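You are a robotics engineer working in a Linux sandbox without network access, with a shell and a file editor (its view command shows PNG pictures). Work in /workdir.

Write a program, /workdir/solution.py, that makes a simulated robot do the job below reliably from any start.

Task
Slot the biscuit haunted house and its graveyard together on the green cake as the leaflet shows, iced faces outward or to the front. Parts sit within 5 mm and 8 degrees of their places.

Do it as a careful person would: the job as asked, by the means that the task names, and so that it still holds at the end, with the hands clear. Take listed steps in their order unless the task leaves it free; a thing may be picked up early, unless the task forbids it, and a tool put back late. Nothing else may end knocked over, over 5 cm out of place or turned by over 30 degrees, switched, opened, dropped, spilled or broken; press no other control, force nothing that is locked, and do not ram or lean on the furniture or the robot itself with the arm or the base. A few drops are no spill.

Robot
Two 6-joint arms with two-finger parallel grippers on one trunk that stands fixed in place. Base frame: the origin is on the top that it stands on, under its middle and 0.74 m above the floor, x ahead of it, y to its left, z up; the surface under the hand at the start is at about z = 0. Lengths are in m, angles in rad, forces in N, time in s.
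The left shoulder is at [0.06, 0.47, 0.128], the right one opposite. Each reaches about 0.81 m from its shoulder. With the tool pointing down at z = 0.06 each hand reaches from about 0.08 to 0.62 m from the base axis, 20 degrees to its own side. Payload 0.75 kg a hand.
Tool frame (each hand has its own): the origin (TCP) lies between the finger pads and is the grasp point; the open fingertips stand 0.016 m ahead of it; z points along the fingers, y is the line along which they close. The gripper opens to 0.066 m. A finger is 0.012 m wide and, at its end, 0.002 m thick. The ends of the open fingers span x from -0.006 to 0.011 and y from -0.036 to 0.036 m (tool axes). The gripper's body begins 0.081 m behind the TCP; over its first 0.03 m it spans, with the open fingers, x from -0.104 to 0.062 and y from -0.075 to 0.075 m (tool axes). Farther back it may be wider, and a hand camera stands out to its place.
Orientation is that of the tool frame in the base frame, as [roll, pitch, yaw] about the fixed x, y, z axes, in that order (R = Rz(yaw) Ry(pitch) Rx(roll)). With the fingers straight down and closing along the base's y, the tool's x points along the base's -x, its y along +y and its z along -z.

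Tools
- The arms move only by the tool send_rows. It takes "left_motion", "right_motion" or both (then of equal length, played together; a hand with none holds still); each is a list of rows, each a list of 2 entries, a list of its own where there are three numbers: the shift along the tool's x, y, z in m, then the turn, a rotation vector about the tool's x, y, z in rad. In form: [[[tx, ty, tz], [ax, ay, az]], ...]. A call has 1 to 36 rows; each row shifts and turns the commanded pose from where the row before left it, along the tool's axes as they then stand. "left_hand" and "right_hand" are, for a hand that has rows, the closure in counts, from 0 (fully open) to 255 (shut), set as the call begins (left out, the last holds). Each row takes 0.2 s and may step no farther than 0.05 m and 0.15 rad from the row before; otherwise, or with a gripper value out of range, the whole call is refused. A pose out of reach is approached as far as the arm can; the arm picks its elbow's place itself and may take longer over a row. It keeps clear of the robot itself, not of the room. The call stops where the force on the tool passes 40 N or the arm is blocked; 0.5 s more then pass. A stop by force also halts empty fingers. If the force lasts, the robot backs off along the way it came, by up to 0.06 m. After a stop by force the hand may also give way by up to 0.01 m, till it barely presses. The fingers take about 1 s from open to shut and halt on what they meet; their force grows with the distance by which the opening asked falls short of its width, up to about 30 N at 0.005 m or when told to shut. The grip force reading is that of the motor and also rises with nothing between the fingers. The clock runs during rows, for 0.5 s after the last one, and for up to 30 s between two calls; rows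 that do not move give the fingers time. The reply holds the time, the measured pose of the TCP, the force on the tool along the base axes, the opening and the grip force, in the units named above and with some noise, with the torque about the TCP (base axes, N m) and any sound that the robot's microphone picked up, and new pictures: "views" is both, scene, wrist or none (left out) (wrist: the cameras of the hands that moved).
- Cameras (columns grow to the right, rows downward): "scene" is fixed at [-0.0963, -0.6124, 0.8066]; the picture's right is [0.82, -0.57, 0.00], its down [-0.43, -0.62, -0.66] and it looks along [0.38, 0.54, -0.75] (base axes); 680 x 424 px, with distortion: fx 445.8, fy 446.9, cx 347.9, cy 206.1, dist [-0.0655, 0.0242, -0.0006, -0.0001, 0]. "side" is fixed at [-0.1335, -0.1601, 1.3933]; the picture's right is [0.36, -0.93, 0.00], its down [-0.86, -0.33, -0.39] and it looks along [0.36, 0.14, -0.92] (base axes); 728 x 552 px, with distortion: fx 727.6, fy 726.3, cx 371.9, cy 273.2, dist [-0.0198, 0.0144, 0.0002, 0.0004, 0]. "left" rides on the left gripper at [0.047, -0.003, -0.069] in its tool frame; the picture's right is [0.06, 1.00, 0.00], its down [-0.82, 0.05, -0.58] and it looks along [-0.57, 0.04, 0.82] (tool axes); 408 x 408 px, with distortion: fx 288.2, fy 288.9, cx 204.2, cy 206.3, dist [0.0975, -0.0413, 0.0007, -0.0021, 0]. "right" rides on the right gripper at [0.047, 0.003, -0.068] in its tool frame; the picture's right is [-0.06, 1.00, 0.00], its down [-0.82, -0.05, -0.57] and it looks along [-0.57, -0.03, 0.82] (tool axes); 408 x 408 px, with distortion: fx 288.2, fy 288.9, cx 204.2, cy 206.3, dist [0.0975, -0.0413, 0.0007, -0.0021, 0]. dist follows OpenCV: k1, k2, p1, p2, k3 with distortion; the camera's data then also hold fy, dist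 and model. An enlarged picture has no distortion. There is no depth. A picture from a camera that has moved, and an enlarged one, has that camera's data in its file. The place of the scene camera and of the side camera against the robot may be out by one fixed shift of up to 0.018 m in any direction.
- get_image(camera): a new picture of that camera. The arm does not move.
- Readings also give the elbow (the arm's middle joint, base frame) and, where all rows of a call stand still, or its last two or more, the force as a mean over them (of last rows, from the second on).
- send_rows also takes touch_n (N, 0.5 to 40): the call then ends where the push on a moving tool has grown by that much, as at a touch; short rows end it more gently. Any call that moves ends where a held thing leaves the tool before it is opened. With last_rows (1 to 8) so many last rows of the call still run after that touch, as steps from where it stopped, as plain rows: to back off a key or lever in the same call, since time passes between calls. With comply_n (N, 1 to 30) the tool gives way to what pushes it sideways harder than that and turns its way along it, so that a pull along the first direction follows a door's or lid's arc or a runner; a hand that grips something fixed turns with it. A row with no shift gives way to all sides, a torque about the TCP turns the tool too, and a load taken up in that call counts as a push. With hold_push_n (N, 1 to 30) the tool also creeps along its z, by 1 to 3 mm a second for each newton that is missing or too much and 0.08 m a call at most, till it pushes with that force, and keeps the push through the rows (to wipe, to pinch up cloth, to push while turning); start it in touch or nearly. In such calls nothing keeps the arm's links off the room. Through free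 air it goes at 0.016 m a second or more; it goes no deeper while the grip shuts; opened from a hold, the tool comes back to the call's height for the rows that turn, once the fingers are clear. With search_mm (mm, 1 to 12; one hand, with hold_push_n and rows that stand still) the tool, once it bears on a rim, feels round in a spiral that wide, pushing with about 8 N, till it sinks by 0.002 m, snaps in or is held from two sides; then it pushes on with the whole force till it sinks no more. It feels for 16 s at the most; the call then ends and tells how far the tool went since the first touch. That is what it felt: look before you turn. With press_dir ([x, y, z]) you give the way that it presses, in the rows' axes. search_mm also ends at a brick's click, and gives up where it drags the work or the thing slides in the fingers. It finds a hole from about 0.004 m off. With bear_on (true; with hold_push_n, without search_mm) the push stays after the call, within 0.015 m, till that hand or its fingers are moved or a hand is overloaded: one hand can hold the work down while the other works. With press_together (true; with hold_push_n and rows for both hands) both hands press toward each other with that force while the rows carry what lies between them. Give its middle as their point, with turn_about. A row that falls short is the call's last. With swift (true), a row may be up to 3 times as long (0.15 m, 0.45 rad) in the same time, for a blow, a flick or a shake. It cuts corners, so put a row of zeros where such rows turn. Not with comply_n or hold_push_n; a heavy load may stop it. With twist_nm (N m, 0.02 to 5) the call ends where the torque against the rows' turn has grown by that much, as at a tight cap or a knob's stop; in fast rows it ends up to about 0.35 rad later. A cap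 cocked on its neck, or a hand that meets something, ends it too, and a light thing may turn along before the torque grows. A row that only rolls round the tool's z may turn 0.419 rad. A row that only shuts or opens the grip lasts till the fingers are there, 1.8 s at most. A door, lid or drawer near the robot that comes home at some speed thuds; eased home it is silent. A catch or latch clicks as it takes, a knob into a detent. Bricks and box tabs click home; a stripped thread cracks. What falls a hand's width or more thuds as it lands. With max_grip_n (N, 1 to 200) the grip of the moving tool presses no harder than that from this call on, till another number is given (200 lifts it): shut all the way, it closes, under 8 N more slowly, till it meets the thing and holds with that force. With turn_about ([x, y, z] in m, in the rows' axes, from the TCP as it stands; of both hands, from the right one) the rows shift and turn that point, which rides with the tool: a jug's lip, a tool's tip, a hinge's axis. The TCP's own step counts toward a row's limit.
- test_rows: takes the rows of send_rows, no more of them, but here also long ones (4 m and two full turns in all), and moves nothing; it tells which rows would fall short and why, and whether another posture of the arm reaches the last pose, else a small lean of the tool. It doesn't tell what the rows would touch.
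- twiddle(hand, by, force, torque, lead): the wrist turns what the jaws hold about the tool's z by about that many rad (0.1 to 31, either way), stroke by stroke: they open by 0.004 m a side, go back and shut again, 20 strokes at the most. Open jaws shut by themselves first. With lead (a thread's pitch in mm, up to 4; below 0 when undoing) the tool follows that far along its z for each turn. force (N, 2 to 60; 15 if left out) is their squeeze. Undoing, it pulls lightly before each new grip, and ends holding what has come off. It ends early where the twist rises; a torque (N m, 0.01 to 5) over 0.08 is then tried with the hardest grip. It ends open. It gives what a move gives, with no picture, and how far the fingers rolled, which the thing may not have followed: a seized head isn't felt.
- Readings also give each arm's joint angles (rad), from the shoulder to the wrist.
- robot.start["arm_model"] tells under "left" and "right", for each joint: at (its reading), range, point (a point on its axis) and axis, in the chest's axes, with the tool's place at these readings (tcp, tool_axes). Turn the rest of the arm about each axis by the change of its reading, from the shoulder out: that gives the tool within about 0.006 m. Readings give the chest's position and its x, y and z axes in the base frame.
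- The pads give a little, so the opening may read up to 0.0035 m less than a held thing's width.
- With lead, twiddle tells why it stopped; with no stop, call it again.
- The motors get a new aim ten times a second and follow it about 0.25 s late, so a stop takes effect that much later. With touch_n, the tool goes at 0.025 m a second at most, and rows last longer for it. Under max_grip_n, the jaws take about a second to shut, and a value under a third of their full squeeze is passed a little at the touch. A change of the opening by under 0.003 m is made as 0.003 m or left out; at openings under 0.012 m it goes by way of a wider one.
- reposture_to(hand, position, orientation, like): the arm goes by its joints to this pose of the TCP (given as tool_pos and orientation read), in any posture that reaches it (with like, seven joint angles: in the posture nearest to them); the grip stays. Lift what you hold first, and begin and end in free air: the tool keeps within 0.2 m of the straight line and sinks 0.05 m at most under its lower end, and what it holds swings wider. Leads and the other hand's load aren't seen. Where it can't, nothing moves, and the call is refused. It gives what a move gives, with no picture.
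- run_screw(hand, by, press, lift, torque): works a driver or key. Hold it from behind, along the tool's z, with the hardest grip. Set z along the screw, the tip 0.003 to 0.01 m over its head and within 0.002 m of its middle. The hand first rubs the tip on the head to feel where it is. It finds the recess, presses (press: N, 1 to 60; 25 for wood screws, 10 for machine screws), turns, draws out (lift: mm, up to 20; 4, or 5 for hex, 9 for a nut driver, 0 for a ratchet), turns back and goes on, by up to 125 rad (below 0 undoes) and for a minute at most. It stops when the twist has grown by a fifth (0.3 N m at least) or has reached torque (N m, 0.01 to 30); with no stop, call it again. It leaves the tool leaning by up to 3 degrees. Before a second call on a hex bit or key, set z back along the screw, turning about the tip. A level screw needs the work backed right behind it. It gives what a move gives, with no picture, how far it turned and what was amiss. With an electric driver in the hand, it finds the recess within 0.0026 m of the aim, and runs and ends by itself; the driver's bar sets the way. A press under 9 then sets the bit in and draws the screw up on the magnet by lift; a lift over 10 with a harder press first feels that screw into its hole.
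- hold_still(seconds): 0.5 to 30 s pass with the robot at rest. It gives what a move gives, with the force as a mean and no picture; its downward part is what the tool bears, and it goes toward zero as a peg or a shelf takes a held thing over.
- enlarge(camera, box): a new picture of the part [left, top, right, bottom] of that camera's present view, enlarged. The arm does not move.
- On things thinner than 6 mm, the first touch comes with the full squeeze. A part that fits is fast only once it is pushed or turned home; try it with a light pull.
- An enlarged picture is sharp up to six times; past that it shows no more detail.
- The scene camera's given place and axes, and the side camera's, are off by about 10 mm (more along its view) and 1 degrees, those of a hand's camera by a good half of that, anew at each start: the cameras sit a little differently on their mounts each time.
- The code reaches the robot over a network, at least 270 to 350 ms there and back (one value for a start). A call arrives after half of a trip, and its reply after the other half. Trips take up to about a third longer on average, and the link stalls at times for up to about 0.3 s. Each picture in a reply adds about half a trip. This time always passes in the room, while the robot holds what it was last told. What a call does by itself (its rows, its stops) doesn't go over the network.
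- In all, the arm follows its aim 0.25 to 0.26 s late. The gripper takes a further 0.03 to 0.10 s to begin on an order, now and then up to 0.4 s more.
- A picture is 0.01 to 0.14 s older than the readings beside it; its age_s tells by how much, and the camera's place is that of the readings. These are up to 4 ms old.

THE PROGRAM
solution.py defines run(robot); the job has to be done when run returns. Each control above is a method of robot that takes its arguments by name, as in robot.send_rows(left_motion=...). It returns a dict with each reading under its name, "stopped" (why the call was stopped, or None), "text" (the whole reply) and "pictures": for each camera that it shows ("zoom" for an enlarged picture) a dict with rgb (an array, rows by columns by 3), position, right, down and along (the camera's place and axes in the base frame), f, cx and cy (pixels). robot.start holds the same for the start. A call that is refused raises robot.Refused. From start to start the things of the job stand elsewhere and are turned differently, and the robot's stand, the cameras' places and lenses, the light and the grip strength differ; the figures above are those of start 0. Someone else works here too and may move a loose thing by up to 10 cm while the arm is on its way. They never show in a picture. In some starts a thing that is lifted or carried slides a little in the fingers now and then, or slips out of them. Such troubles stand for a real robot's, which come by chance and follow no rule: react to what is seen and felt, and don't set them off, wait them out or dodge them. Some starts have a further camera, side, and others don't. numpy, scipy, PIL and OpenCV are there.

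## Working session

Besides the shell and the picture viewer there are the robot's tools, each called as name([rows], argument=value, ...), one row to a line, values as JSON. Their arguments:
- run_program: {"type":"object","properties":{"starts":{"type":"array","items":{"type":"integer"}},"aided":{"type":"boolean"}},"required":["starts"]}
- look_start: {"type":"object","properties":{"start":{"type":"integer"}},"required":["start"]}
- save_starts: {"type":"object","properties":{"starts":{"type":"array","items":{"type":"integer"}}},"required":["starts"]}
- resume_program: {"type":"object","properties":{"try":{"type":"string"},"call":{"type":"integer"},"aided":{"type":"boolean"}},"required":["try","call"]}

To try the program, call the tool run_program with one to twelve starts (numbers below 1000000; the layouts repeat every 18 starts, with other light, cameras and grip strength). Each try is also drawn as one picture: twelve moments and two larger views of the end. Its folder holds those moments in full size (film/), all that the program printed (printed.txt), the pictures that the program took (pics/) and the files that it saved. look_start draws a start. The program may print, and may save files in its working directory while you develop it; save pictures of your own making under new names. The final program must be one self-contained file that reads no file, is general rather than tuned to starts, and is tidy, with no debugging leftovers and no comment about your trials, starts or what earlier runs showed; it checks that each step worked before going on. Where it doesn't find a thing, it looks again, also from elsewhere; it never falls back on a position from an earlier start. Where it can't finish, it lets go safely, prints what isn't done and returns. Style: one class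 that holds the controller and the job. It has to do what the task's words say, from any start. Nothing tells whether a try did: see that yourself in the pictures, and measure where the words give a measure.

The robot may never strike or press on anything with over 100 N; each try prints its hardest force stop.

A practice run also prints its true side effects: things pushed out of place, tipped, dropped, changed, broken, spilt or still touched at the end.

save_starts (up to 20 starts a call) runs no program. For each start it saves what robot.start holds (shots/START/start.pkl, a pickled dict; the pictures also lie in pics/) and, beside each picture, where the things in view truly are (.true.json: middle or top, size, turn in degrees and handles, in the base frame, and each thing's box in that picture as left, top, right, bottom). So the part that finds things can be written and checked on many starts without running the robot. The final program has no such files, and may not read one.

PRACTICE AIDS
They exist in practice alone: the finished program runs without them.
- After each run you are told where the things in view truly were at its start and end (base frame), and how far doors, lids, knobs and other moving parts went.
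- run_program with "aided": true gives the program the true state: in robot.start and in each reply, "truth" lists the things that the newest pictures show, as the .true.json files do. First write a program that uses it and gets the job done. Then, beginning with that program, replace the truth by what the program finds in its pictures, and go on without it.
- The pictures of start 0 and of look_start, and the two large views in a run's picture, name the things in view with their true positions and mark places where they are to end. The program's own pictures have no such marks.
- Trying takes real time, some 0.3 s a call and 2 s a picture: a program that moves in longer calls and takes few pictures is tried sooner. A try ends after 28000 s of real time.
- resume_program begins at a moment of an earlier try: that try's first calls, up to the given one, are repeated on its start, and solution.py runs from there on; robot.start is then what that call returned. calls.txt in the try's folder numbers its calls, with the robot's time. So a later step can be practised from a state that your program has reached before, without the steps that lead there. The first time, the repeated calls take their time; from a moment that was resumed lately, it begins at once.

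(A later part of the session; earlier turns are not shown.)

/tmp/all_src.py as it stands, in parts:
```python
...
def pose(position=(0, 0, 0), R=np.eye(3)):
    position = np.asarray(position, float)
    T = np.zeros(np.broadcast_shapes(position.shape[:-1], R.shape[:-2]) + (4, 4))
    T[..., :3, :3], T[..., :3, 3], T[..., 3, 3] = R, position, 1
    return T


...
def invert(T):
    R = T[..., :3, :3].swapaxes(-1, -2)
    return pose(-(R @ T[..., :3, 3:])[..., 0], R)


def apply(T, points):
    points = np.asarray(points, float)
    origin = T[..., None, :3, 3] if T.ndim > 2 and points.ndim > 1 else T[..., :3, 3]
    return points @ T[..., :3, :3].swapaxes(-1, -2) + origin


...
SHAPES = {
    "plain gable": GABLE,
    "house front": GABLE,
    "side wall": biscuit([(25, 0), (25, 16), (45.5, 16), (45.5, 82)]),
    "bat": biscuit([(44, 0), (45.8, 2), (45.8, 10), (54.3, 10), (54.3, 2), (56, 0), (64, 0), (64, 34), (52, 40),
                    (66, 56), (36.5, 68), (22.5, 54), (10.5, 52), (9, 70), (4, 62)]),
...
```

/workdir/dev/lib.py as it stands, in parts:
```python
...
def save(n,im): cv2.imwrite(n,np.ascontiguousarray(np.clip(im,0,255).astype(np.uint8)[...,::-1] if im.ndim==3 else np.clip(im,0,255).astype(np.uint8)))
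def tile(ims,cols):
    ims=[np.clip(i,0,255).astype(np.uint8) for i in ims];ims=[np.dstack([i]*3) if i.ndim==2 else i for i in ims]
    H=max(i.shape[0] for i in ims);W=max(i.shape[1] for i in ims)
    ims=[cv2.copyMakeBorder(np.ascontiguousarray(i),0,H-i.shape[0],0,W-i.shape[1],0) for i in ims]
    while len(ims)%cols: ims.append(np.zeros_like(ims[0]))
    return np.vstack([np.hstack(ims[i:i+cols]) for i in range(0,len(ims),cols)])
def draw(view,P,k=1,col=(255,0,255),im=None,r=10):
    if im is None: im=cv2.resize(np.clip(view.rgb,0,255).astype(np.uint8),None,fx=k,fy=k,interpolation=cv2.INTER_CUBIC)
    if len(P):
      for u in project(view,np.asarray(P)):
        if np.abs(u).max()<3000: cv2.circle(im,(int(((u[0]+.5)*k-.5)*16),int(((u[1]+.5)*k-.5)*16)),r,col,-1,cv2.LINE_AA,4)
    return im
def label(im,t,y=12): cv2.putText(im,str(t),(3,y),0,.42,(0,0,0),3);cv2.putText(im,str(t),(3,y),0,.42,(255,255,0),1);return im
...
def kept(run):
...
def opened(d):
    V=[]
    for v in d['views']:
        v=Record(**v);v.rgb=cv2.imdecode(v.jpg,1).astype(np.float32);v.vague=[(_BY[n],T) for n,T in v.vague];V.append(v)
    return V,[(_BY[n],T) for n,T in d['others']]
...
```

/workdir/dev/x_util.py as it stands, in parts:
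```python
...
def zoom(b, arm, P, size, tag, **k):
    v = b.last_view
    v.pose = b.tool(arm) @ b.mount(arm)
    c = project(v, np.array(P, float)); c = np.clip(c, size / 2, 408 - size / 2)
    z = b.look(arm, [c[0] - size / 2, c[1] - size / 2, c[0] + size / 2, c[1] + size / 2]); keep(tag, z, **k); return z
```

View /tmp/a.png

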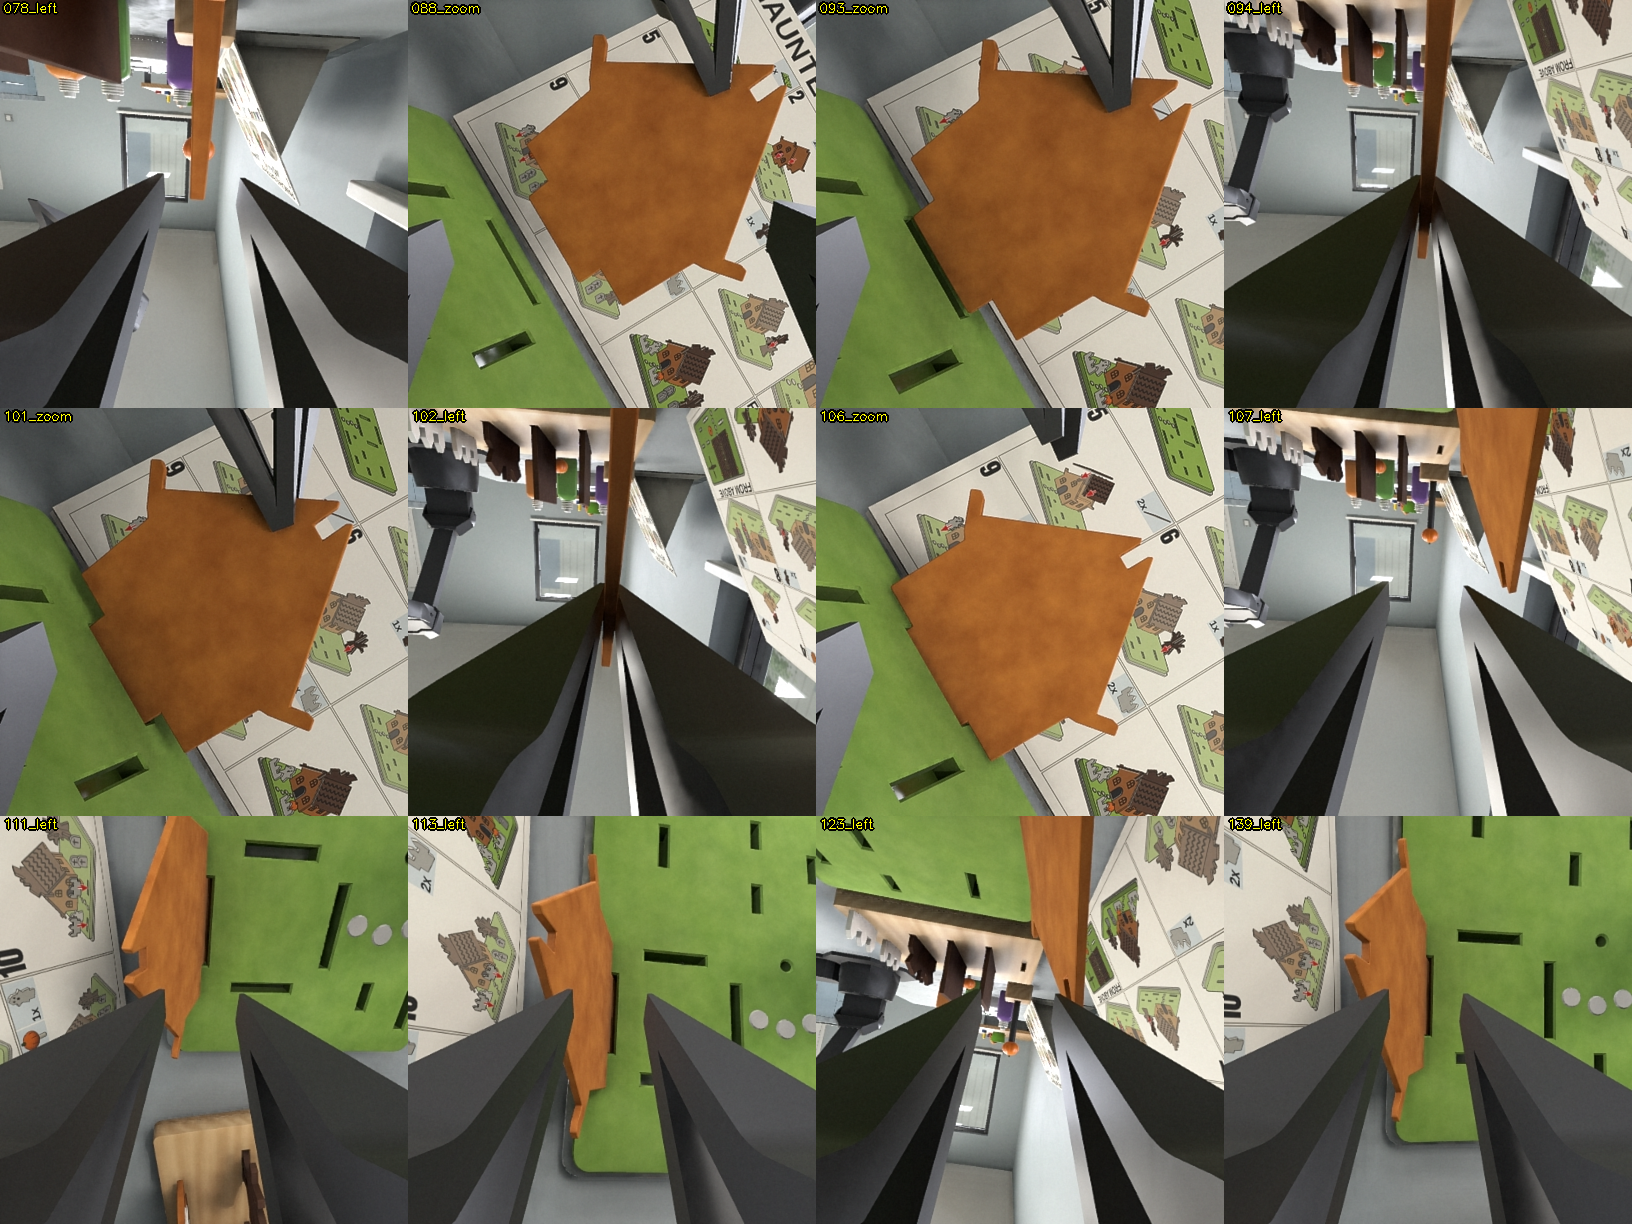

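```bash
cd /workdir/dev; python - <<'E'
from lib import *
ims=[]
for n,b in [('111_left',(130,20,270,160)),('113_left',(140,130,280,270)),('139_left',(140,110,280,250)),('106_zoom',(40,170,220,350)),('101_zoom',(40,170,220,350)),('123_left',(130,0,290,160))]:
    im=cv2.imread(f'/workdir/runs/015_start13/pics/{n}.png')[...,::-1].copy()
    im=cv2.resize(im[b[1]:b[3],b[0]:b[2]],(540,540),interpolation=cv2.INTER_CUBIC)
    im=(255*(im/255.)**0.6).astype(np.uint8)
    ims.append(label(im,n))
save('/tmp/a.png',tile(ims,3))
E
ls /workdir/shots/13 /workdir/shots/13/pics; python -c "
import json;d=json.load(open('/workdir/shots/13/pics/000_scene.true.json'));print(json.dumps(d)[:2500])"
```

```text
/workdir/shots/13:
pics
start.pkl

/workdir/shots/13/pics:
000_left.json
000_left.png
000_left.true.json
000_right.json
000_right.png
000_right.true.json
000_scene.json
000_scene.png
000_scene.true.json
000_side.json
000_side.png
000_side.true.json
{"time_s": 0.0, "things": [{"name": "gingerbread house front", "centre": [0.435, 0.523, 0.078], "size": [0.153, 0.007, 0.145], "yaw": -83.0, "tilt": 0, "foot_top_z": [0.006, 0.151], "box": [308, 61, 335, 106]}, {"name": "gingerbread side wall", "centre": [0.278, 0.566, 0.047], "size": [0.091, 0.007, 0.082], "yaw": -83.0, "tilt": 0, "foot_top_z": [0.006, 0.088], "box": [260, 78, 279, 112]}, {"name": "gingerbread side wall", "centre": [0.294, 0.443, 0.047], "size": [0.091, 0.007, 0.082], "yaw": -83.0, "tilt": 0, "foot_top_z": [0.006, 0.088], "box": [279, 99, 298, 135]}, {"name": "split tree biscuit", "centre": [0.353, 0.573, 0.057], "size": [0.084, 0.007, 0.102], "yaw": -83.0, "tilt": 0, "foot_top_z": [0.006, 0.108], "box": [283, 71, 298, 100]}, {"name": "pointed tree biscuit", "centre": [0.368, 0.454, 0.055], "size": [0.084, 0.007, 0.098],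 "yaw": -83.0, "tilt": 0, "foot_top_z": [0.006, 0.104], "box": [302, 94, 319, 122]}, {"name": "ghost biscuit", "centre": [0.228, 0.405, 0.041], "size": [0.044, 0.007, 0.07], "yaw": -83.0, "tilt": 0, "foot_top_z": [0.006, 0.076], "box": [268, 125, 278, 144]}, {"name": "gravestone biscuit", "centre": [0.205, 0.591, 0.035], "size": [0.032, 0.007, 0.058], "yaw": -83.0, "tilt": 0, "foot_top_z": [0.006, 0.064], "box": [241, 94, 249, 108]}, {"name": "gravestone biscuit", "centre": [0.212, 0.53, 0.035], "size": [0.032, 0.007, 0.058], "yaw": -83.0, "tilt": 0, "foot_top_z": [0.006, 0.064], "box": [249, 105, 258, 119]}, {"name": "gravestone biscuit", "centre": [0.22, 0.468, 0.035], "size": [0.032, 0.007, 0.058], "yaw": -83.0, "tilt": 0, "foot_top_z": [0.006, 0.064], "box": [259, 116, 267, 131]}, {"name": "plain gingerbread gable", "centre": [0.45, -0.17, 0.078], "size": [0.153, 0.007, 0.145], "yaw": -90.0, "tilt": 0, "foot_top_z": [0.006, 0.151], "box": [436, 226, 478, 286]}, {"name": "bat biscuit", "centre": [0.285, -0.17, 0.041], "size": [0.132, 0.007, 0.07], "yaw": -90.0, "tilt": 0, "foot_top_z": [0.006, 0.076], "box": [374, 263, 408, 320]}, {"name": "roof biscuit", "centre": [0.34, -0.17, 0.053], "size": [0.136, 0.007, 0.093], "yaw": -90.0, "tilt": 0, "foot_top_z": [0.006, 0.099], "box": [394, 244, 434, 312]}, {"name": "roof biscuit", "centre": [0.395, -0.17, 0.053], "size": [0.136, 0.007, 0.093], "yaw": -90.0, "tilt": 0, "foot_top_z": [0.006, 0.099], "box": [414, 235, 456, 301]}, {"name": "sugar pumpkin", "centre": [0.332, -0.349, 0.023], "size": [0.032, 0.032, 0.045], "yaw": -36.0, "tilt": 0, "foot_top_z": [0.0, 0.045], "box": 
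```

View /tmp/a.png

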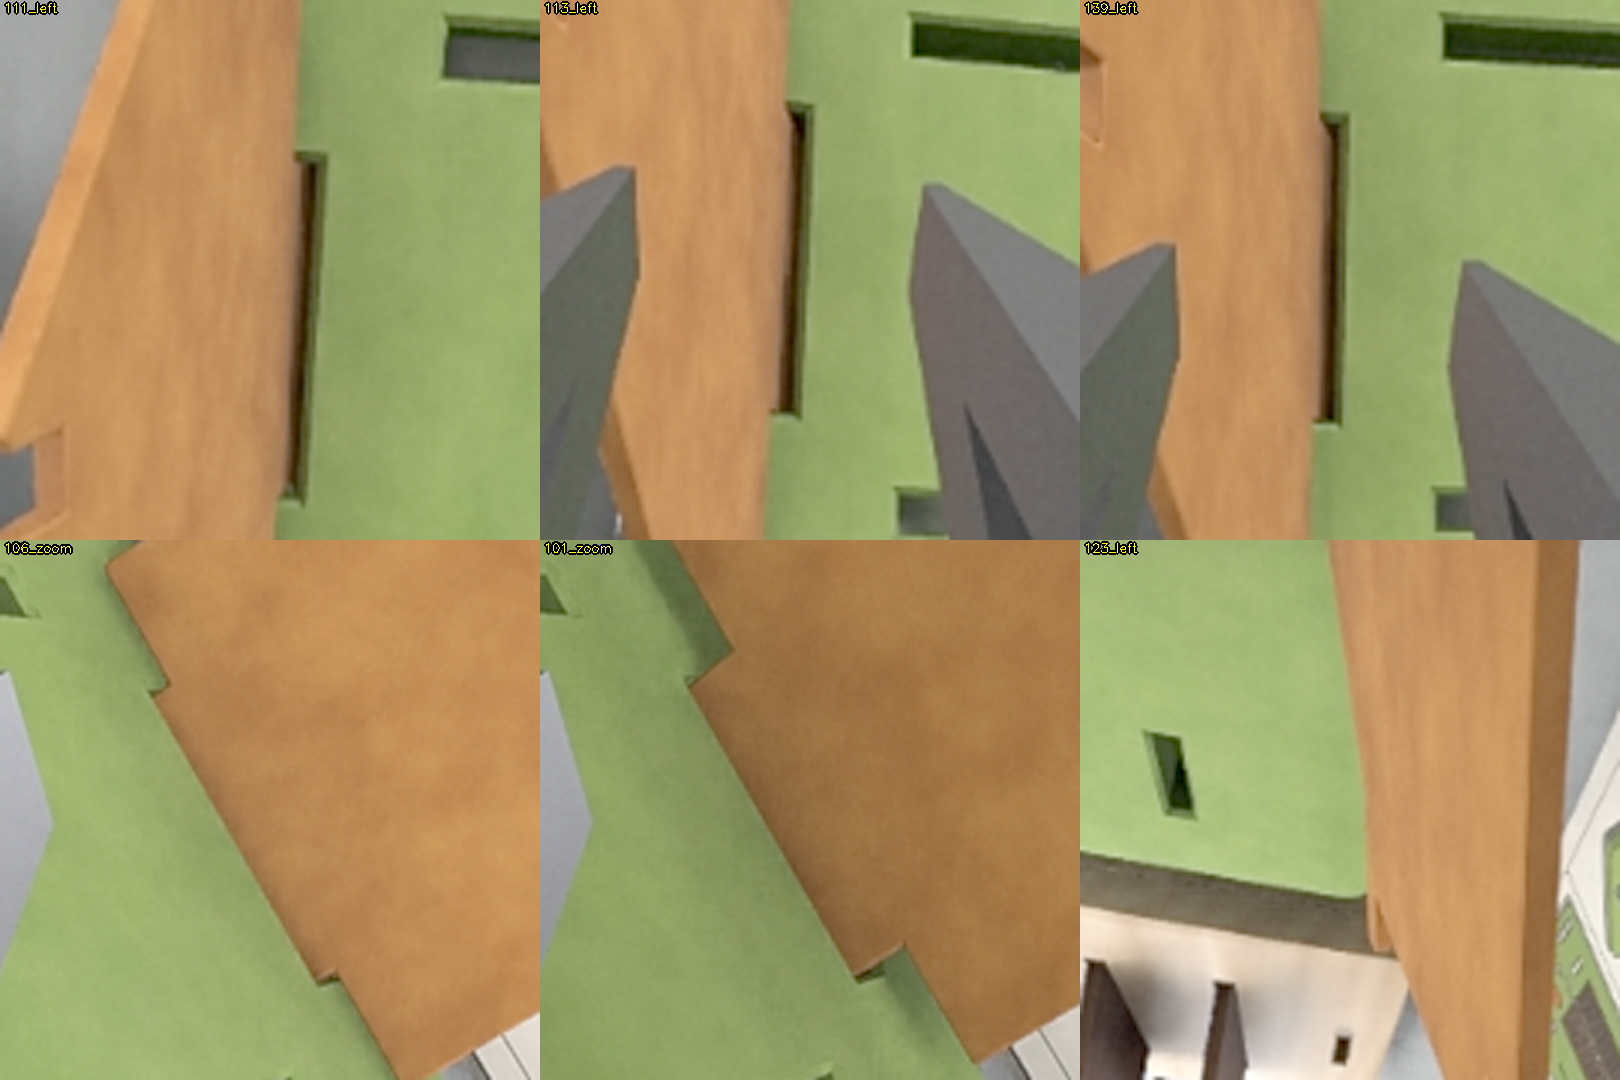

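```bash
cd /workdir; cp solution.py /tmp/sol_015.py; cat > solution.py <<'E'
def run(robot):
    r = robot.get_image(camera='scene')
    t = r.get('truth'); t = t['things'] if isinstance(t, dict) else t
    for x in t:
        if 'gable' in x['name']: print(x)
    print(r['text'][:900])
E
```

```text
(no output)
```

resume_program(try="015_start13", call=59, aided=true)

```text
start 13: the program ran to its end; ended at 251 s after 1 calls; force stops 0; side effects: hh back broken; hh back is still touched; picture: runs/016_start13/film.png
truly, at the start (base frame, m): gingerbread house front middle [0.435, 0.523, 0.078], turned -83.0 degrees; gingerbread side wall middle [0.278, 0.566, 0.047], turned -83.0 degrees; gingerbread side wall middle [0.294, 0.443, 0.047], turned -83.0 degrees; split tree biscuit middle [0.353, 0.573, 0.057], turned -83.0 degrees; pointed tree biscuit middle [0.368, 0.454, 0.055], turned -83.0 degrees; ghost biscuit middle [0.228, 0.405, 0.041], turned -83.0 degrees; gravestone biscuit middle [0.205, 0.591, 0.035], turned -83.0 degrees; gravestone biscuit middle [0.212, 0.53, 0.035], turned -83.0 degrees; gravestone biscuit middle [0.22, 0.468, 0.035], turned -83.0 degrees; plain gingerbread gable middle [0.45, -0.17, 0.078], turned -90.0 degrees; bat biscuit middle [0.285, -0.17, 0.041], turned -90.0 degrees; roof biscuit middle [0.34, -0.17, 0.053], turned -90.0 degrees; roof biscuit middle [0.395, -0.17, 0.053], turned -90.0 degrees; sugar pumpkin middle [0.332, -0.349, 0.023], turned -36.0 degrees; fence biscuit middle [0.23, -0.085, 0.032], turned -90.0 degrees; fence biscuit middle [0.23, -0.178, 0.032], turned -90.0 degrees
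truly, at the end (base frame, m): gingerbread house front middle [0.435, 0.523, 0.078], turned -83.0 degrees; gingerbread side wall middle [0.278, 0.566, 0.047], turned -83.0 degrees; gingerbread side wall middle [0.294, 0.443, 0.047], turned -83.0 degrees; split tree biscuit middle [0.353, 0.573, 0.057], turned -83.0 degrees; pointed tree biscuit middle [0.368, 0.454, 0.055], turned -83.0 degrees; ghost biscuit middle [0.228, 0.405, 0.041], turned -83.0 degrees; gravestone biscuit middle [0.205, 0.591, 0.035], turned -83.0 degrees; gravestone biscuit middle [0.212, 0.53, 0.035], turned -83.0 degrees; gravestone biscuit middle [0.22, 0.468, 0.035], turned -83.0 degrees; plain gingerbread gable middle [0.449, -0.17, 0.129], turned -90.0 degrees; bat biscuit middle [0.285, -0.17, 0.041], turned -90.0 degrees; roof biscuit middle [0.34, -0.17, 0.053], turned -90.0 degrees; roof biscuit middle [0.395, -0.17, 0.053], turned -90.0 degrees; sugar pumpkin middle [0.332, -0.349, 0.023], turned -36.0 degrees; fence biscuit middle [0.23, -0.085, 0.032], turned -90.0 degrees; fence biscuit middle [0.23, -0.178, 0.032], turned -90.0 degrees
{'name': 'plain gingerbread gable', 'centre': [0.449, -0.17, 0.128], 'size': [0.153, 0.007, 0.145], 'yaw': -90.0, 'tilt': 0, 'foot_top_z': [0.056, 0.201]}
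taken
```

```bash
cd /workdir; cat > solution.py <<'E'
Z=[[[0,0,0],[0,0,0]]]
def run(robot):
    print(robot.start['text'][:900])
    def g(mm,n=4,**k):
        r=robot.send_rows(left_motion=Z*n,left_hand=int(round(255*(1-mm/66))),**k)
        r2=robot.hold_still(seconds=1.0)
        print(mm,k,'gap',r['left_finger_gap'],r2['left_finger_gap'],'F',r['left_grasp_force'],r2['left_grasp_force'],round(r['time'],1))
    for mm in (12,8,7,6.5,6):
        g(mm,max_grip_n=200); g(15)
E
```

```text
(no output)
```

resume_program(try="015_start13", call=56)

```text
start 13: the program ran to its end; ended at 279 s after 20 calls; force stops 0; side effects: none; picture: runs/017_start13/film.png
truly, at the start (base frame, m): gingerbread house front middle [0.435, 0.523, 0.078], turned -83.0 degrees; gingerbread side wall middle [0.278, 0.566, 0.047], turned -83.0 degrees; gingerbread side wall middle [0.294, 0.443, 0.047], turned -83.0 degrees; split tree biscuit middle [0.353, 0.573, 0.057], turned -83.0 degrees; pointed tree biscuit middle [0.368, 0.454, 0.055], turned -83.0 degrees; ghost biscuit middle [0.228, 0.405, 0.041], turned -83.0 degrees; gravestone biscuit middle [0.205, 0.591, 0.035], turned -83.0 degrees; gravestone biscuit middle [0.212, 0.53, 0.035], turned -83.0 degrees; gravestone biscuit middle [0.22, 0.468, 0.035], turned -83.0 degrees; plain gingerbread gable middle [0.45, -0.17, 0.078], turned -90.0 degrees; bat biscuit middle [0.285, -0.17, 0.041], turned -90.0 degrees; roof biscuit middle [0.34, -0.17, 0.053], turned -90.0 degrees; roof biscuit middle [0.395, -0.17, 0.053], turned -90.0 degrees; sugar pumpkin middle [0.332, -0.349, 0.023], turned -36.0 degrees; fence biscuit middle [0.23, -0.085, 0.032], turned -90.0 degrees; fence biscuit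 middle [0.23, -0.178, 0.032], turned -90.0 degrees
truly, at the end (base frame, m): gingerbread house front middle [0.435, 0.523, 0.078], turned -83.0 degrees; gingerbread side wall middle [0.278, 0.566, 0.047], turned -83.0 degrees; gingerbread side wall middle [0.294, 0.443, 0.047], turned -83.0 degrees; split tree biscuit middle [0.353, 0.573, 0.057], turned -83.0 degrees; pointed tree biscuit middle [0.368, 0.454, 0.055], turned -83.0 degrees; ghost biscuit middle [0.228, 0.405, 0.041], turned -83.0 degrees; gravestone biscuit middle [0.205, 0.591, 0.035], turned -83.0 degrees; gravestone biscuit middle [0.212, 0.53, 0.035], turned -83.0 degrees; gravestone biscuit middle [0.22, 0.468, 0.035], turned -83.0 degrees; plain gingerbread gable middle [0.45, -0.17, 0.078], turned -90.0 degrees; bat biscuit middle [0.285, -0.17, 0.041], turned -90.0 degrees; roof biscuit middle [0.34, -0.17, 0.053], turned -90.0 degrees; roof biscuit middle [0.395, -0.17, 0.053], turned -90.0 degrees; sugar pumpkin middle [0.332, -0.349, 0.023], turned -36.0 degrees; fence biscuit middle [0.23, -0.085, 0.032], turned -90.0 degrees; fence biscuit middle [0.23, -0.178, 0.032], turned -90.0 degrees
time: 242.4
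left_tool_pos: [0.4697, -0.1314, 0.1466]
left_orientation: [-2.615, 1.32, 2.154]
left_force: [-2.8, 1.3, -0.4]
left_ft_torque: [-0.02, -0.01, 0.12]
left_finger_gap: 0.0226
left_grasp_force: 0.0
left_joint angles: [0.791, 0.949, 0.0, 0.84, 1.489, 0.721, -1.527]
left_elbow: [0.2559, 0.272, 0.2539]
right_tool_pos: [0.2821, -0.2983, 0.2462]
right_orientation: [2.604, 0.068, -3.004]
right_force: [1.2, 0.5, -0.4]
right_ft_torque: [-0.01, -0.1, -0.08]
right_finger_gap: 0.0659
right_grasp_force: 0.1
right_joint angles: [0.297, -0.41, 0.0, 2.012, 0.527, 1.405, 0.086]
right_elbow: [-0.0019, -0.4891, 0.4271]
left joints allow a turn about the tool's z of: [1.396, -4.538]
chest position: [-0.0, -0.0001, 0.1278]
chest axes: [[1.0, 0.0, 0.0], [0.0, 1.0, 0.0], [0.0, 0.0, 1.0]]
12 {'max_grip_n': 200} gap 0.0115 0.0115 F 0.1 0.1 244.3
15 {} gap 0.0155 0.0155 F 0.0 0.1 247.8
8 {'max_grip_n': 200} gap 0.0089 0.0089 F 0.1 0.1 251.5
15 {} gap 0.0148 0.0148 F 0.0 0.0 254.9
7 {'max_grip_n': 200} gap 0.0078 0.0078 F 0.1 0.2 258.6
15 {} gap 0.0148 0.0148 F 0.0 0.0 262.3
6.5 {'max_grip_n': 200} gap 0.0063 0.0063 F 2.2 1.8 265.9
15 {} gap 0.0152 0.0152 F 0.1 0.1 269.6
6 {'max_grip_n': 200} gap 0.0056 0.0056 F 0.1 0.1 273.4
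15 {} gap 0.0155 0.0155 F 0.1 0.0 277.1
```

```bash
cd /workdir; cat > solution.py <<'E'
Z=[[[0,0,0],[0,0,0]]]
def run(robot):
    def g(mm,n=4,**k):
        r=robot.send_rows(left_motion=Z*n,left_hand=int(round(255*(1-mm/66))),**k)
        if mm<14:
            r2=robot.hold_still(seconds=1.0)
            print(mm,k,'gap',r['left_finger_gap'],r2['left_finger_gap'],'F',r['left_grasp_force'],r2['left_grasp_force'],round(r['time'],1))
            robot.enlarge(camera='left',box=[170,160,240,230])
    for mm in (6.5,6,6,5.5,5.5,5,5,4.5,4.5,4):
        g(mm,max_grip_n=200); g(15)
E
```

```text
(no output)
```

resume_program(try="015_start13", call=56)

```text
start 13: the program ran to its end; ended at 303 s after 40 calls; force stops 0; side effects: none; picture: runs/018_start13/film.png
truly, at the start (base frame, m): gingerbread house front middle [0.435, 0.523, 0.078], turned -83.0 degrees; gingerbread side wall middle [0.278, 0.566, 0.047], turned -83.0 degrees; gingerbread side wall middle [0.294, 0.443, 0.047], turned -83.0 degrees; split tree biscuit middle [0.353, 0.573, 0.057], turned -83.0 degrees; pointed tree biscuit middle [0.368, 0.454, 0.055], turned -83.0 degrees; ghost biscuit middle [0.228, 0.405, 0.041], turned -83.0 degrees; gravestone biscuit middle [0.205, 0.591, 0.035], turned -83.0 degrees; gravestone biscuit middle [0.212, 0.53, 0.035], turned -83.0 degrees; gravestone biscuit middle [0.22, 0.468, 0.035], turned -83.0 degrees; plain gingerbread gable middle [0.45, -0.17, 0.078], turned -90.0 degrees; bat biscuit middle [0.285, -0.17, 0.041], turned -90.0 degrees; roof biscuit middle [0.34, -0.17, 0.053], turned -90.0 degrees; roof biscuit middle [0.395, -0.17, 0.053], turned -90.0 degrees; sugar pumpkin middle [0.332, -0.349, 0.023],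 turned -36.0 degrees; fence biscuit middle [0.23, -0.085, 0.032], turned -90.0 degrees; fence biscuit middle [0.23, -0.178, 0.032], turned -90.0 degrees
truly, at the end (base frame, m): gingerbread house front middle [0.435, 0.523, 0.078], turned -83.0 degrees; gingerbread side wall middle [0.278, 0.566, 0.047], turned -83.0 degrees; gingerbread side wall middle [0.294, 0.443, 0.047], turned -83.0 degrees; split tree biscuit middle [0.353, 0.573, 0.057], turned -83.0 degrees; pointed tree biscuit middle [0.368, 0.454, 0.055], turned -83.0 degrees; ghost biscuit middle [0.228, 0.405, 0.041], turned -83.0 degrees; gravestone biscuit middle [0.205, 0.591, 0.035], turned -83.0 degrees; gravestone biscuit middle [0.212, 0.53, 0.035], turned -83.0 degrees; gravestone biscuit middle [0.22, 0.468, 0.035], turned -83.0 degrees; plain gingerbread gable middle [0.447, -0.17, 0.078], turned -90.0 degrees; bat biscuit middle [0.285, -0.17, 0.041], turned -90.0 degrees; roof biscuit middle [0.34, -0.17, 0.053], turned -90.0 degrees; roof biscuit middle [0.395, -0.17, 0.053], turned -90.0 degrees; sugar pumpkin middle [0.332, -0.349, 0.023], turned -36.0 degrees; fence biscuit middle [0.23, -0.085, 0.032], turned -90.0 degrees; fence biscuit middle [0.23, -0.178, 0.032], turned -90.0 degrees
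6.5 {'max_grip_n': 200} gap 0.0059 0.0059 F 0.3 0.1 244.3
6 {'max_grip_n': 200} gap 0.0059 0.0059 F 0.0 0.0 250.4
6 {'max_grip_n': 200} gap 0.0063 0.0063 F 0.0 0.1 256.3
5.5 {'max_grip_n': 200} gap 0.0063 0.0063 F 0.0 0.0 262.3
5.5 {'max_grip_n': 200} gap 0.0048 0.0048 F 0.1 0.1 268.3
5 {'max_grip_n': 200} gap 0.0056 0.0056 F 0.1 0.0 274.2
5 {'max_grip_n': 200} gap 0.0052 0.0052 F 0.0 0.1 280.2
4.5 {'max_grip_n': 200} gap 0.0044 0.0044 F 0.0 0.0 286.2
4.5 {'max_grip_n': 200} gap 0.0048 0.0048 F 0.0 0.0 292.2
4 {'max_grip_n': 200} gap 0.0041 0.0041 F 1.8 2.4 298.2
```

```bash
cd /workdir/dev; ls ../runs/018_start13/pics | grep zoom.png | tr '\n' ' '; python - <<'E'
from lib import *
fs=sorted(glob.glob('/workdir/runs/018_start13/pics/*zoom.png'))
ims=[label((255*(cv2.imread(f)[...,::-1]/255.)**0.55).astype(np.uint8).copy(),f[-12:]) for f in fs]
save('/tmp/a.png',tile([ims[i] for i in (0,2,4,5,6,7,8,9)],4))
E
grep -h -i "gap\|pinch" ../runs/010_start0/log.txt ../runs/014_start0/log.txt ../runs/010_start0/printed.txt ../runs/014_start0/printed.txt 2>/dev/null | head -40
```

```text
084_zoom.png 088_zoom.png 093_zoom.png 097_zoom.png 102_zoom.png 106_zoom.png 111_zoom.png 115_zoom.png 119_zoom.png 124_zoom.png 
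```

View /tmp/a.png

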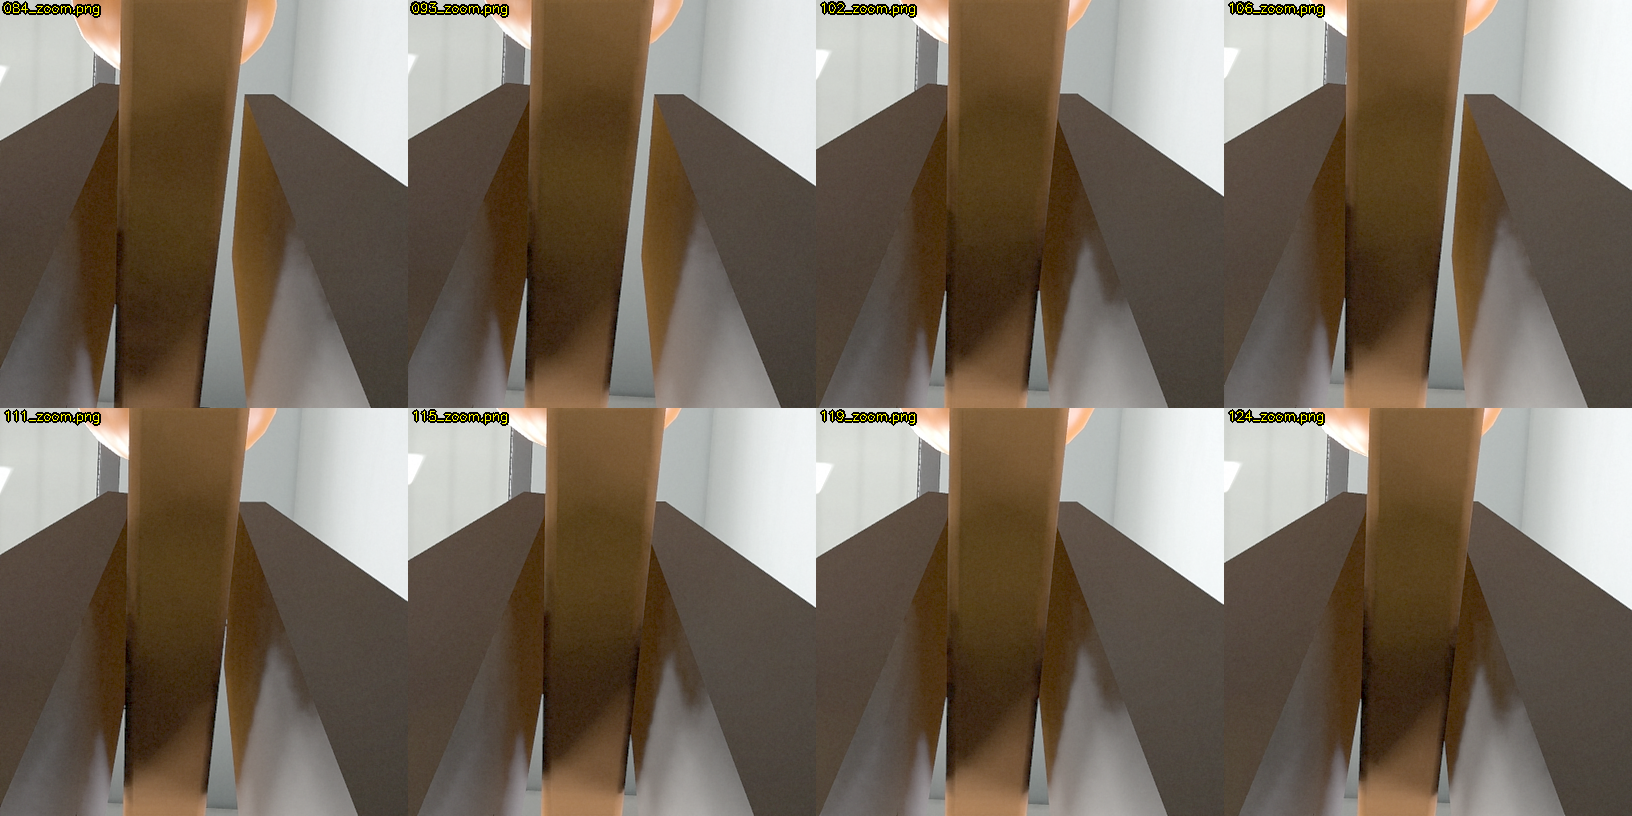

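```bash
cd /workdir/runs; for r in 006_start0 007_start0 008_start0 010_start0 011_start0 012_start0 013_start0 014_start0; do echo == $r; ls $r | tr '\n' ' '; echo; head -c 1500 $r/printed.txt | cut -c1-200; done; cat ../dev/x3.py | head -50
```

```text
== 006_start0
calls.txt film film.png log.pkl o.txt pics printed.txt solution.py 
== 007_start0
calls.txt film film.png log.pkl o.txt pics printed.txt solution.py 
== 008_start0
calls.txt film film.png log.pkl o.txt pics printed.txt solution.py 
== 010_start0
calls.txt film film.png keep.pkl log.txt pics printed.txt solution.py 
Traceback (most recent call last):
  File "solution.py", line 848, in run
    jgo(b, holder, tl(spot, 0))
    ~~~^^^^^^^^^^^^^^^^^^^^^^^^
  File "solution.py", line 763, in jgo
    assert within_reach(q, 0), ('unreachable', arm.name, T[:3, 3], q)
           ~~~~~~~~~~~~^^^^^^
AssertionError: ('unreachable', 'right', array([ 0.26, -0.03,  0.29]), array([1.15, 0.63, 0.4 , 0.01, 2.07, 1.13]))
== 011_start0
calls.txt film film.png keep.pkl log.txt pics printed.txt solution.py 
== 012_start0
a.png b.png calls.txt film film.png pics printed.txt solution.py 
time: 303.4
left_tool_pos: [0.2136, 0.3248, 0.175]
left_orientation: [-3.084, 0.005, 1.562]
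left_force: [-1.3, 7.1, -4.4]
left_ft_torque: [-0.08, 0.04, -0.04]
left_finger_gap: 0.0203
left_grasp_force: 0.1
left_joint angles: [0.717, -0.449, 0.0, 2.187, 0.042, 1.445, -0.869]
left_elbow: [0.0021, 0.5201, 0.4239]
right_tool_pos: [0.2658, -0.419, 0.253]
right_orientation: [3.119, 0.038, -3.127]
right_force: [-0.4, -0.3, -0.4]
right_ft_torque: [0.02, 0.02, 0.0]
right_finger_gap: 0.0659
right_grasp_force: 0.1
right_joint angles: [0.229, -0.511, 0.0, 1.969, 0.014, 1.641, 0.215]
right_elbow: [-0.032, -0.491, 0.4189]
left joints allow a turn about the tool's z of: [2.094, -3.84]
the left upper arm leant on something, up to 36 N
chest position: [-0.0, 0.0, 0.1282]
chest axes: [[1.0, 0.0001, 0.0001], [-0.0001, 1.0, 0.0001], [-0.0001, -0.0001, 1.0]]
hardest press of base, trunk or arm so far: 32 N
stops so far: 1
stopped in row 10 (left hand): the arm was blocked (upper arm on something outside); the commanded pose is now the measured one
== 013_start0
calls.txt film film.png keep.pkl log.txt pics printed.txt solution.py 
Traceback (most recent call last):
  File "solution.py", line 859, in run
    jgo(b, holder, tl(spot + (0, -.02, 0), 0, p, r)); b.note('tilted', p, r, holder.gap)
    ~~~^^^^^^^^^^^^^^^^^^^^^^^^^^^^^^^^^^^^^^^^^^^^^
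  File "solution.py", line 763, in jgo
    assert within_reach(q, 0), ('unreachable', arm.name, T[:3, 3], q)
           ~~~~~~~~~~~~^^^^^^
AssertionError: ('unreachable', 'right', array([ 0.3 , -0.11,  0.29]), array([0.84, 0.55, 0.61, 0.42, 2.2 , 1.04]))
== 014_start0
calls.txt film film.png keep.pkl log.txt pics printed.txt solution.py 
def run(robot):
    b = make(robot); fast(b)
    F = {'front': [4], 'wall': [6, 7.5], 'split': [14], 'pointed': [17], 'ghost': [9], 'grave': [3, 10.5, 5], 'plain': [7.5], 'bat': [6], 'roof': [7.5, 10], 'fence': [2, 7]}
    for t in things(robot):
        k = [k for k in F if k in t['name']]
        if not k: continue
        f = F[k[0]].pop(0); c = np.array(t['centre']); holder = b.left if c[1] > 0 else b.right; s = holder.side
        top = c[2] + t['size'][2] / 2
        deep = .016 if 'gable' in t['name'] or 'front' in t['name'] else .016 if 'bat' in t['name'] else .006
        if 'split' in t['name']: c = c + (0, -.012, 0); deep = .012
        G = tl((c[0], c[1], top - deep), t['yaw'] + (0 if s > 0 else 180))
        b.set_fingers(holder, .02)
        b.slide(holder, shifted(G, (.19 - G[2, 3]) * Z)); b.slide(holder, G, step=.015); b.settle(holder, G, within=(1, 1, 1, 10, 10, 10))
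        o = []
        for i in range(4):
            b.set_fingers(holder, 0, force=f, rows=2); o.append((holder.gap, b.robot.last[holder.name + '_grasp_force'], extra(b)))
        G = b.tool(holder); b.note('grip', t['name'], t['centre'], f, o)
        b.set_fingers(holder, .02); b.slide(holder, shifted(G, (.19 - G[2, 3]) * Z))
```

```bash
cd /workdir/runs; grep -h "grip\|held\|tilted\|shut" 010_start0/log.txt 011_start0/log.txt 013_start0/log.txt 014_start0/log.txt | cut -c1-260 | head -70; grep -n -A12 "def set_fingers" ../dev/src_old/*.py | head -30
```

```text
90 grip gingerbread house front 0.0027 12.1
116 grip gingerbread side wall 0.002 13.3
140 grip split tree biscuit 0.0039 10.4
161 grip pointed tree biscuit 0.0035 12.2
189 grip ghost biscuit 0.002 13.2
215 grip gravestone biscuit 0.002 13.1
245 grip plain gingerbread gable 0.0031 12.9
46 grip gingerbread house front [0.432, 0.345, 0.078] 4 [(0.0059, 4.5, ["left joints allow a turn about the tool's z of: [1.745, -4.189]"]), (0.0059, 4.4, ["left joints allow a turn about the tool's z of: [1.745, -4.189]"]), (0.0059, 4.4, ["left joints allow a
56 grip gingerbread side wall [0.283, 0.41, 0.047] 6 [(0.0035, 7.5, ["left joints allow a turn about the tool's z of: [1.571, -4.363]"]), (0.0035, 7.1, ["left joints allow a turn about the tool's z of: [1.571, -4.363]"]), (0.0035, 7.6, ["left joints allow a tu
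66 grip gingerbread side wall [0.281, 0.286, 0.047] 7.5 [(0.0035, 13.2, ["left joints allow a turn about the tool's z of: [2.094, -3.84]"]), (0.0035, 12.8, ["left joints allow a turn about the tool's z of: [2.094, -3.84]"]), (0.0035, 13.0, ["left joints allow 
77 grip split tree biscuit [0.358, 0.406, 0.057] 14 [(0.002, 28.6, ["left joints allow a turn about the tool's z of: [1.571, -4.363]"]), (0.002, 15.9, ["left joints allow a turn about the tool's z of: [1.571, -4.363]"]), (0.002, 15.4, ["left joints allow a tur
87 grip pointed tree biscuit [0.356, 0.286, 0.055] 17 [(0.0023, 18.0, ["left joints allow a turn about the tool's z of: [1.92, -4.014]"]), (0.0023, 18.4, ["left joints allow a turn about the tool's z of: [1.92, -4.014]"]), (0.0023, 18.4, ["left joints allow a 
96 grip ghost biscuit [0.211, 0.257, 0.041] 9 [(0.0031, 12.9, ["left joints allow a turn about the tool's z of: [2.269, -3.665]"]), (0.0031, 13.0, ["left joints allow a turn about the tool's z of: [2.269, -3.665]"]), (0.0031, 12.9, ["left joints allow a turn a
108 grip gravestone biscuit [0.214, 0.445, 0.035] 3 [(0.0059, 3.5, ["left joints allow a turn about the tool's z of: [1.571, -4.363]", 'hardest press of base, trunk or arm so far: 32 N', 'stops so far: 1']), (0.0059, 3.4, ["left joints allow a turn about the t
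118 grip gravestone biscuit [0.213, 0.383, 0.035] 10.5 [(0.0031, 13.0, ["left joints allow a turn about the tool's z of: [1.92, -4.014]", 'hardest press of base, trunk or arm so far: 35 N', 'stops so far: 2']), (0.0031, 13.0, ["left joints allow a turn about t
128 grip gravestone biscuit [0.212, 0.321, 0.035] 5 [(0.0027, 7.0, ["left joints allow a turn about the tool's z of: [2.094, -3.84]", 'hardest press of base, trunk or arm so far: 44 N', 'stops so far: 4']), (0.0027, 7.8, ["left joints allow a turn about the to
139 grip plain gingerbread gable [0.45, -0.32, 0.078] 7.5 [(0.0039, 11.0, ["right joints allow a turn about the tool's z of: [4.189, -1.745]", 'hardest press of base, trunk or arm so far: 45 N', 'stops so far: 5']), (0.0039, 10.6, ["right joints allow a turn a
156 grip bat biscuit [0.285, -0.32, 0.041] 6 [(0.0062, 6.3, ["right joints allow a turn about the tool's z of: [4.014, -1.92]", 'hardest press of base, trunk or arm so far: 45 N', 'stops so far: 5']), (0.0062, 6.2, ["right joints allow a turn about the tool's 
166 grip roof biscuit [0.34, -0.32, 0.053] 7.5 [(0.0047, 8.6, ["right joints allow a turn about the tool's z of: [4.014, -1.92]", 'hardest press of base, trunk or arm so far: 45 N', 'stops so far: 5']), (0.0047, 8.2, ["right joints allow a turn about the tool'
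177 grip roof biscuit [0.395, -0.32, 0.053] 10 [(0.0031, 9.8, ["right joints allow a turn about the tool's z of: [4.189, -1.745]", 'hardest press of base, trunk or arm so far: 45 N', 'stops so far: 5']), (0.0031, 10.1, ["right joints allow a turn about the too
190 grip fence biscuit [0.23, -0.235, 0.032] 2 [(0.0062, 3.5, ["right joints allow a turn about the tool's z of: [3.665, -2.443]", 'hardest press of base, trunk or arm so far: 45 N', 'stops so far: 5']), (0.0062, 4.3, ["right joints allow a turn about the tool
200 grip fence biscuit [0.23, -0.328, 0.032] 7 [(0.0043, 6.8, ["right joints allow a turn about the tool's z of: [3.84, -2.094]", 'hardest press of base, trunk or arm so far: 45 N', 'stops so far: 5']), (0.0043, 7.1, ["right joints allow a turn about the tool'
31 grip plain gingerbread gable 0.0043 9.8
31 grip plain gingerbread gable 0.0043 9.5
38 tilted -25 0 0.0043
41 tilted 0 -30 0.0043
44 tilted 0 0 0.0043
69 grip bat biscuit 0.0051 4.2
93 grip roof biscuit 0.0035 4.4
100 tilted -25 0 0.0035
103 tilted 0 -30 0.0035
106 tilted 0 0 0.0035
126 grip sugar pumpkin 0.0238 1.5
156 grip fence biscuit 0.0043 5.0
../dev/src_old/m_motion.py:125:    def set_fingers(self, arm, gap, force=200, rows=5):
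../dev/src_old/m_motion.py-126-        """Opens the fingers to a gap; with none, shuts them with this force."""
../dev/src_old/m_motion.py-127-        counts = int(round(np.interp(gap, FINGER_GAPS, FINGER_COUNTS)))
../dev/src_old/m_motion.py-128-        self.send(arm, [arm.aim] * rows, max_grip_n=force, **{arm.name + "_hand": counts})
../dev/src_old/m_motion.py-129-
../dev/src_old/m_motion.py-130-    # ------------------------------------------------------------ arms: looking and calibrating
../dev/src_old/m_motion.py-131-
../dev/src_old/m_motion.py-132-    def look(self, arm, box=None):
../dev/src_old/m_motion.py-133-        """A picture from the hand's camera (enlarged, with a box), with the camera's true pose."""
../dev/src_old/m_motion.py-134-        if box is None:
../dev/src_old/m_motion.py-135-            picture = self.robot.get_image(camera=arm.name)["pictures"][arm.name]
../dev/src_old/m_motion.py-136-        else:
../dev/src_old/m_motion.py-137-            picture = self.robot.enlarge(camera=arm.name, box=[int(v) for v in box])["pictures"]["zoom"]
```

```bash
cd /workdir; cat > solution.py <<'E'
Z=[[[0,0,0],[0,0,0]]]
def run(robot):
    def g(mm,n=4,**k):
        r=robot.send_rows(left_motion=Z*n,left_hand=int(round(255*(1-mm/66))),**k)
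        if mm<14:
            r2=robot.hold_still(seconds=1.0)
            print(mm,k,'gap',r['left_finger_gap'],r2['left_finger_gap'],'F',r['left_grasp_force'],r2['left_grasp_force'])
    for mm in (3.5,3.5,3,3,2.5,2.5,2,2):
        g(mm,max_grip_n=200); g(15)
    for mm in (3.5,3,2.5,2,2):
        g(mm,max_grip_n=3); g(15)
E
```

```text
(no output)
```

resume_program(try="015_start13", call=56)

```text
start 13: the program ran to its end; ended at 317 s after 39 calls; force stops 0; side effects: hh back broken; picture: runs/019_start13/film.png
truly, at the start (base frame, m): gingerbread house front middle [0.435, 0.523, 0.078], turned -83.0 degrees; gingerbread side wall middle [0.278, 0.566, 0.047], turned -83.0 degrees; gingerbread side wall middle [0.294, 0.443, 0.047], turned -83.0 degrees; split tree biscuit middle [0.353, 0.573, 0.057], turned -83.0 degrees; pointed tree biscuit middle [0.368, 0.454, 0.055], turned -83.0 degrees; ghost biscuit middle [0.228, 0.405, 0.041], turned -83.0 degrees; gravestone biscuit middle [0.205, 0.591, 0.035], turned -83.0 degrees; gravestone biscuit middle [0.212, 0.53, 0.035], turned -83.0 degrees; gravestone biscuit middle [0.22, 0.468, 0.035], turned -83.0 degrees; plain gingerbread gable middle [0.45, -0.17, 0.078], turned -90.0 degrees; bat biscuit middle [0.285, -0.17, 0.041], turned -90.0 degrees; roof biscuit middle [0.34, -0.17, 0.053], turned -90.0 degrees; roof biscuit middle [0.395, -0.17, 0.053], turned -90.0 degrees; sugar pumpkin middle [0.332, -0.349, 0.023], turned -36.0 degrees; fence biscuit middle [0.23, -0.085, 0.032], turned -90.0 degrees; fence biscuit middle [0.23, -0.178, 0.032], turned -90.0 degrees
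truly, at the end (base frame, m): gingerbread house front middle [0.435, 0.523, 0.078], turned -83.0 degrees; gingerbread side wall middle [0.278, 0.566, 0.047], turned -83.0 degrees; gingerbread side wall middle [0.294, 0.443, 0.047], turned -83.0 degrees; split tree biscuit middle [0.353, 0.573, 0.057], turned -83.0 degrees; pointed tree biscuit middle [0.368, 0.454, 0.055], turned -83.0 degrees; ghost biscuit middle [0.228, 0.405, 0.041], turned -83.0 degrees; gravestone biscuit middle [0.205, 0.591, 0.035], turned -83.0 degrees; gravestone biscuit middle [0.212, 0.53, 0.035], turned -83.0 degrees; gravestone biscuit middle [0.22, 0.468, 0.035], turned -83.0 degrees; plain gingerbread gable middle [0.448, -0.17, 0.078], turned -91.0 degrees; bat biscuit middle [0.285, -0.17, 0.041], turned -90.0 degrees; roof biscuit middle [0.34, -0.17, 0.053], turned -90.0 degrees; roof biscuit middle [0.395, -0.17, 0.053], turned -90.0 degrees; sugar pumpkin middle [0.332, -0.349, 0.023], turned -36.0 degrees; fence biscuit middle [0.23, -0.085, 0.032], turned -90.0 degrees; fence biscuit middle [0.23, -0.178, 0.032], turned -90.0 degrees
3.5 {'max_grip_n': 200} gap 0.0052 0.0052 F 7.4 7.1
3.5 {'max_grip_n': 200} gap 0.0037 0.0037 F 0.1 0.1
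3 {'max_grip_n': 200} gap 0.0037 0.0033 F 0.9 0.6
3 {'max_grip_n': 200} gap 0.0033 0.0033 F 0.9 0.6
2.5 {'max_grip_n': 200} gap 0.0033 0.0033 F 2.4 2.5
2.5 {'max_grip_n': 200} gap 0.0033 0.0033 F 2.7 2.7
2 {'max_grip_n': 200} gap 0.003 0.003 F 2.3 3.7
2 {'max_grip_n': 200} gap 0.0022 0.0022 F 33.0 33.0
3.5 {'max_grip_n': 3} gap 0.0037 0.0037 F 0.7 0.8
3 {'max_grip_n': 3} gap 0.0033 0.0033 F 3.3 3.7
2.5 {'max_grip_n': 3} gap 0.0022 0.0022 F 33.0 33.1
2 {'max_grip_n': 3} gap 0.0022 0.0022 F 32.8 33.0
2 {'max_grip_n': 3} gap 0.0022 0.0022 F 32.5 32.8
```

```bash
cd /workdir/dev; cat ../runs/018_start13/pics/084_zoom.json; python - <<'E'
from lib import *
K=kept('015')
ims=[]
for d in K:
    if d['tag']=='fit' and d['call'] in (55,68,83):
        V,o=opened(d); v=V[-1]
        s=(SHAPES[d['name']],d['result'])
        P=apply(s[1],s[0].edges[:,:3])
        v.rgb=255*(v.rgb/255)**.6
        im=draw(v,P,3,r=14)
        ims.append(im[:900,350:880] if d['call']!=83 else im[:900,250:780])
        print(d['call'],apply(invert(s[1]),v.pose[:3,3])*1e3)
save('/tmp/a.png',tile(ims,3))
E
```

```text
{"position": [0.4577, -0.0547, 0.1166], "right": [0.9803, 0.0813, -0.1802], "down": [0.134, 0.3972, 0.9079], "along": [0.1454, -0.9142, 0.3784], "f": 1683.4, "cx": 199.1, "cy": 269.5, "age_s": 0.033}55 [-133.3   104.33    1.3 ]
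68 [-95.    93.86   3.47]
83 [ 18.16 243.49  -0.83]
```

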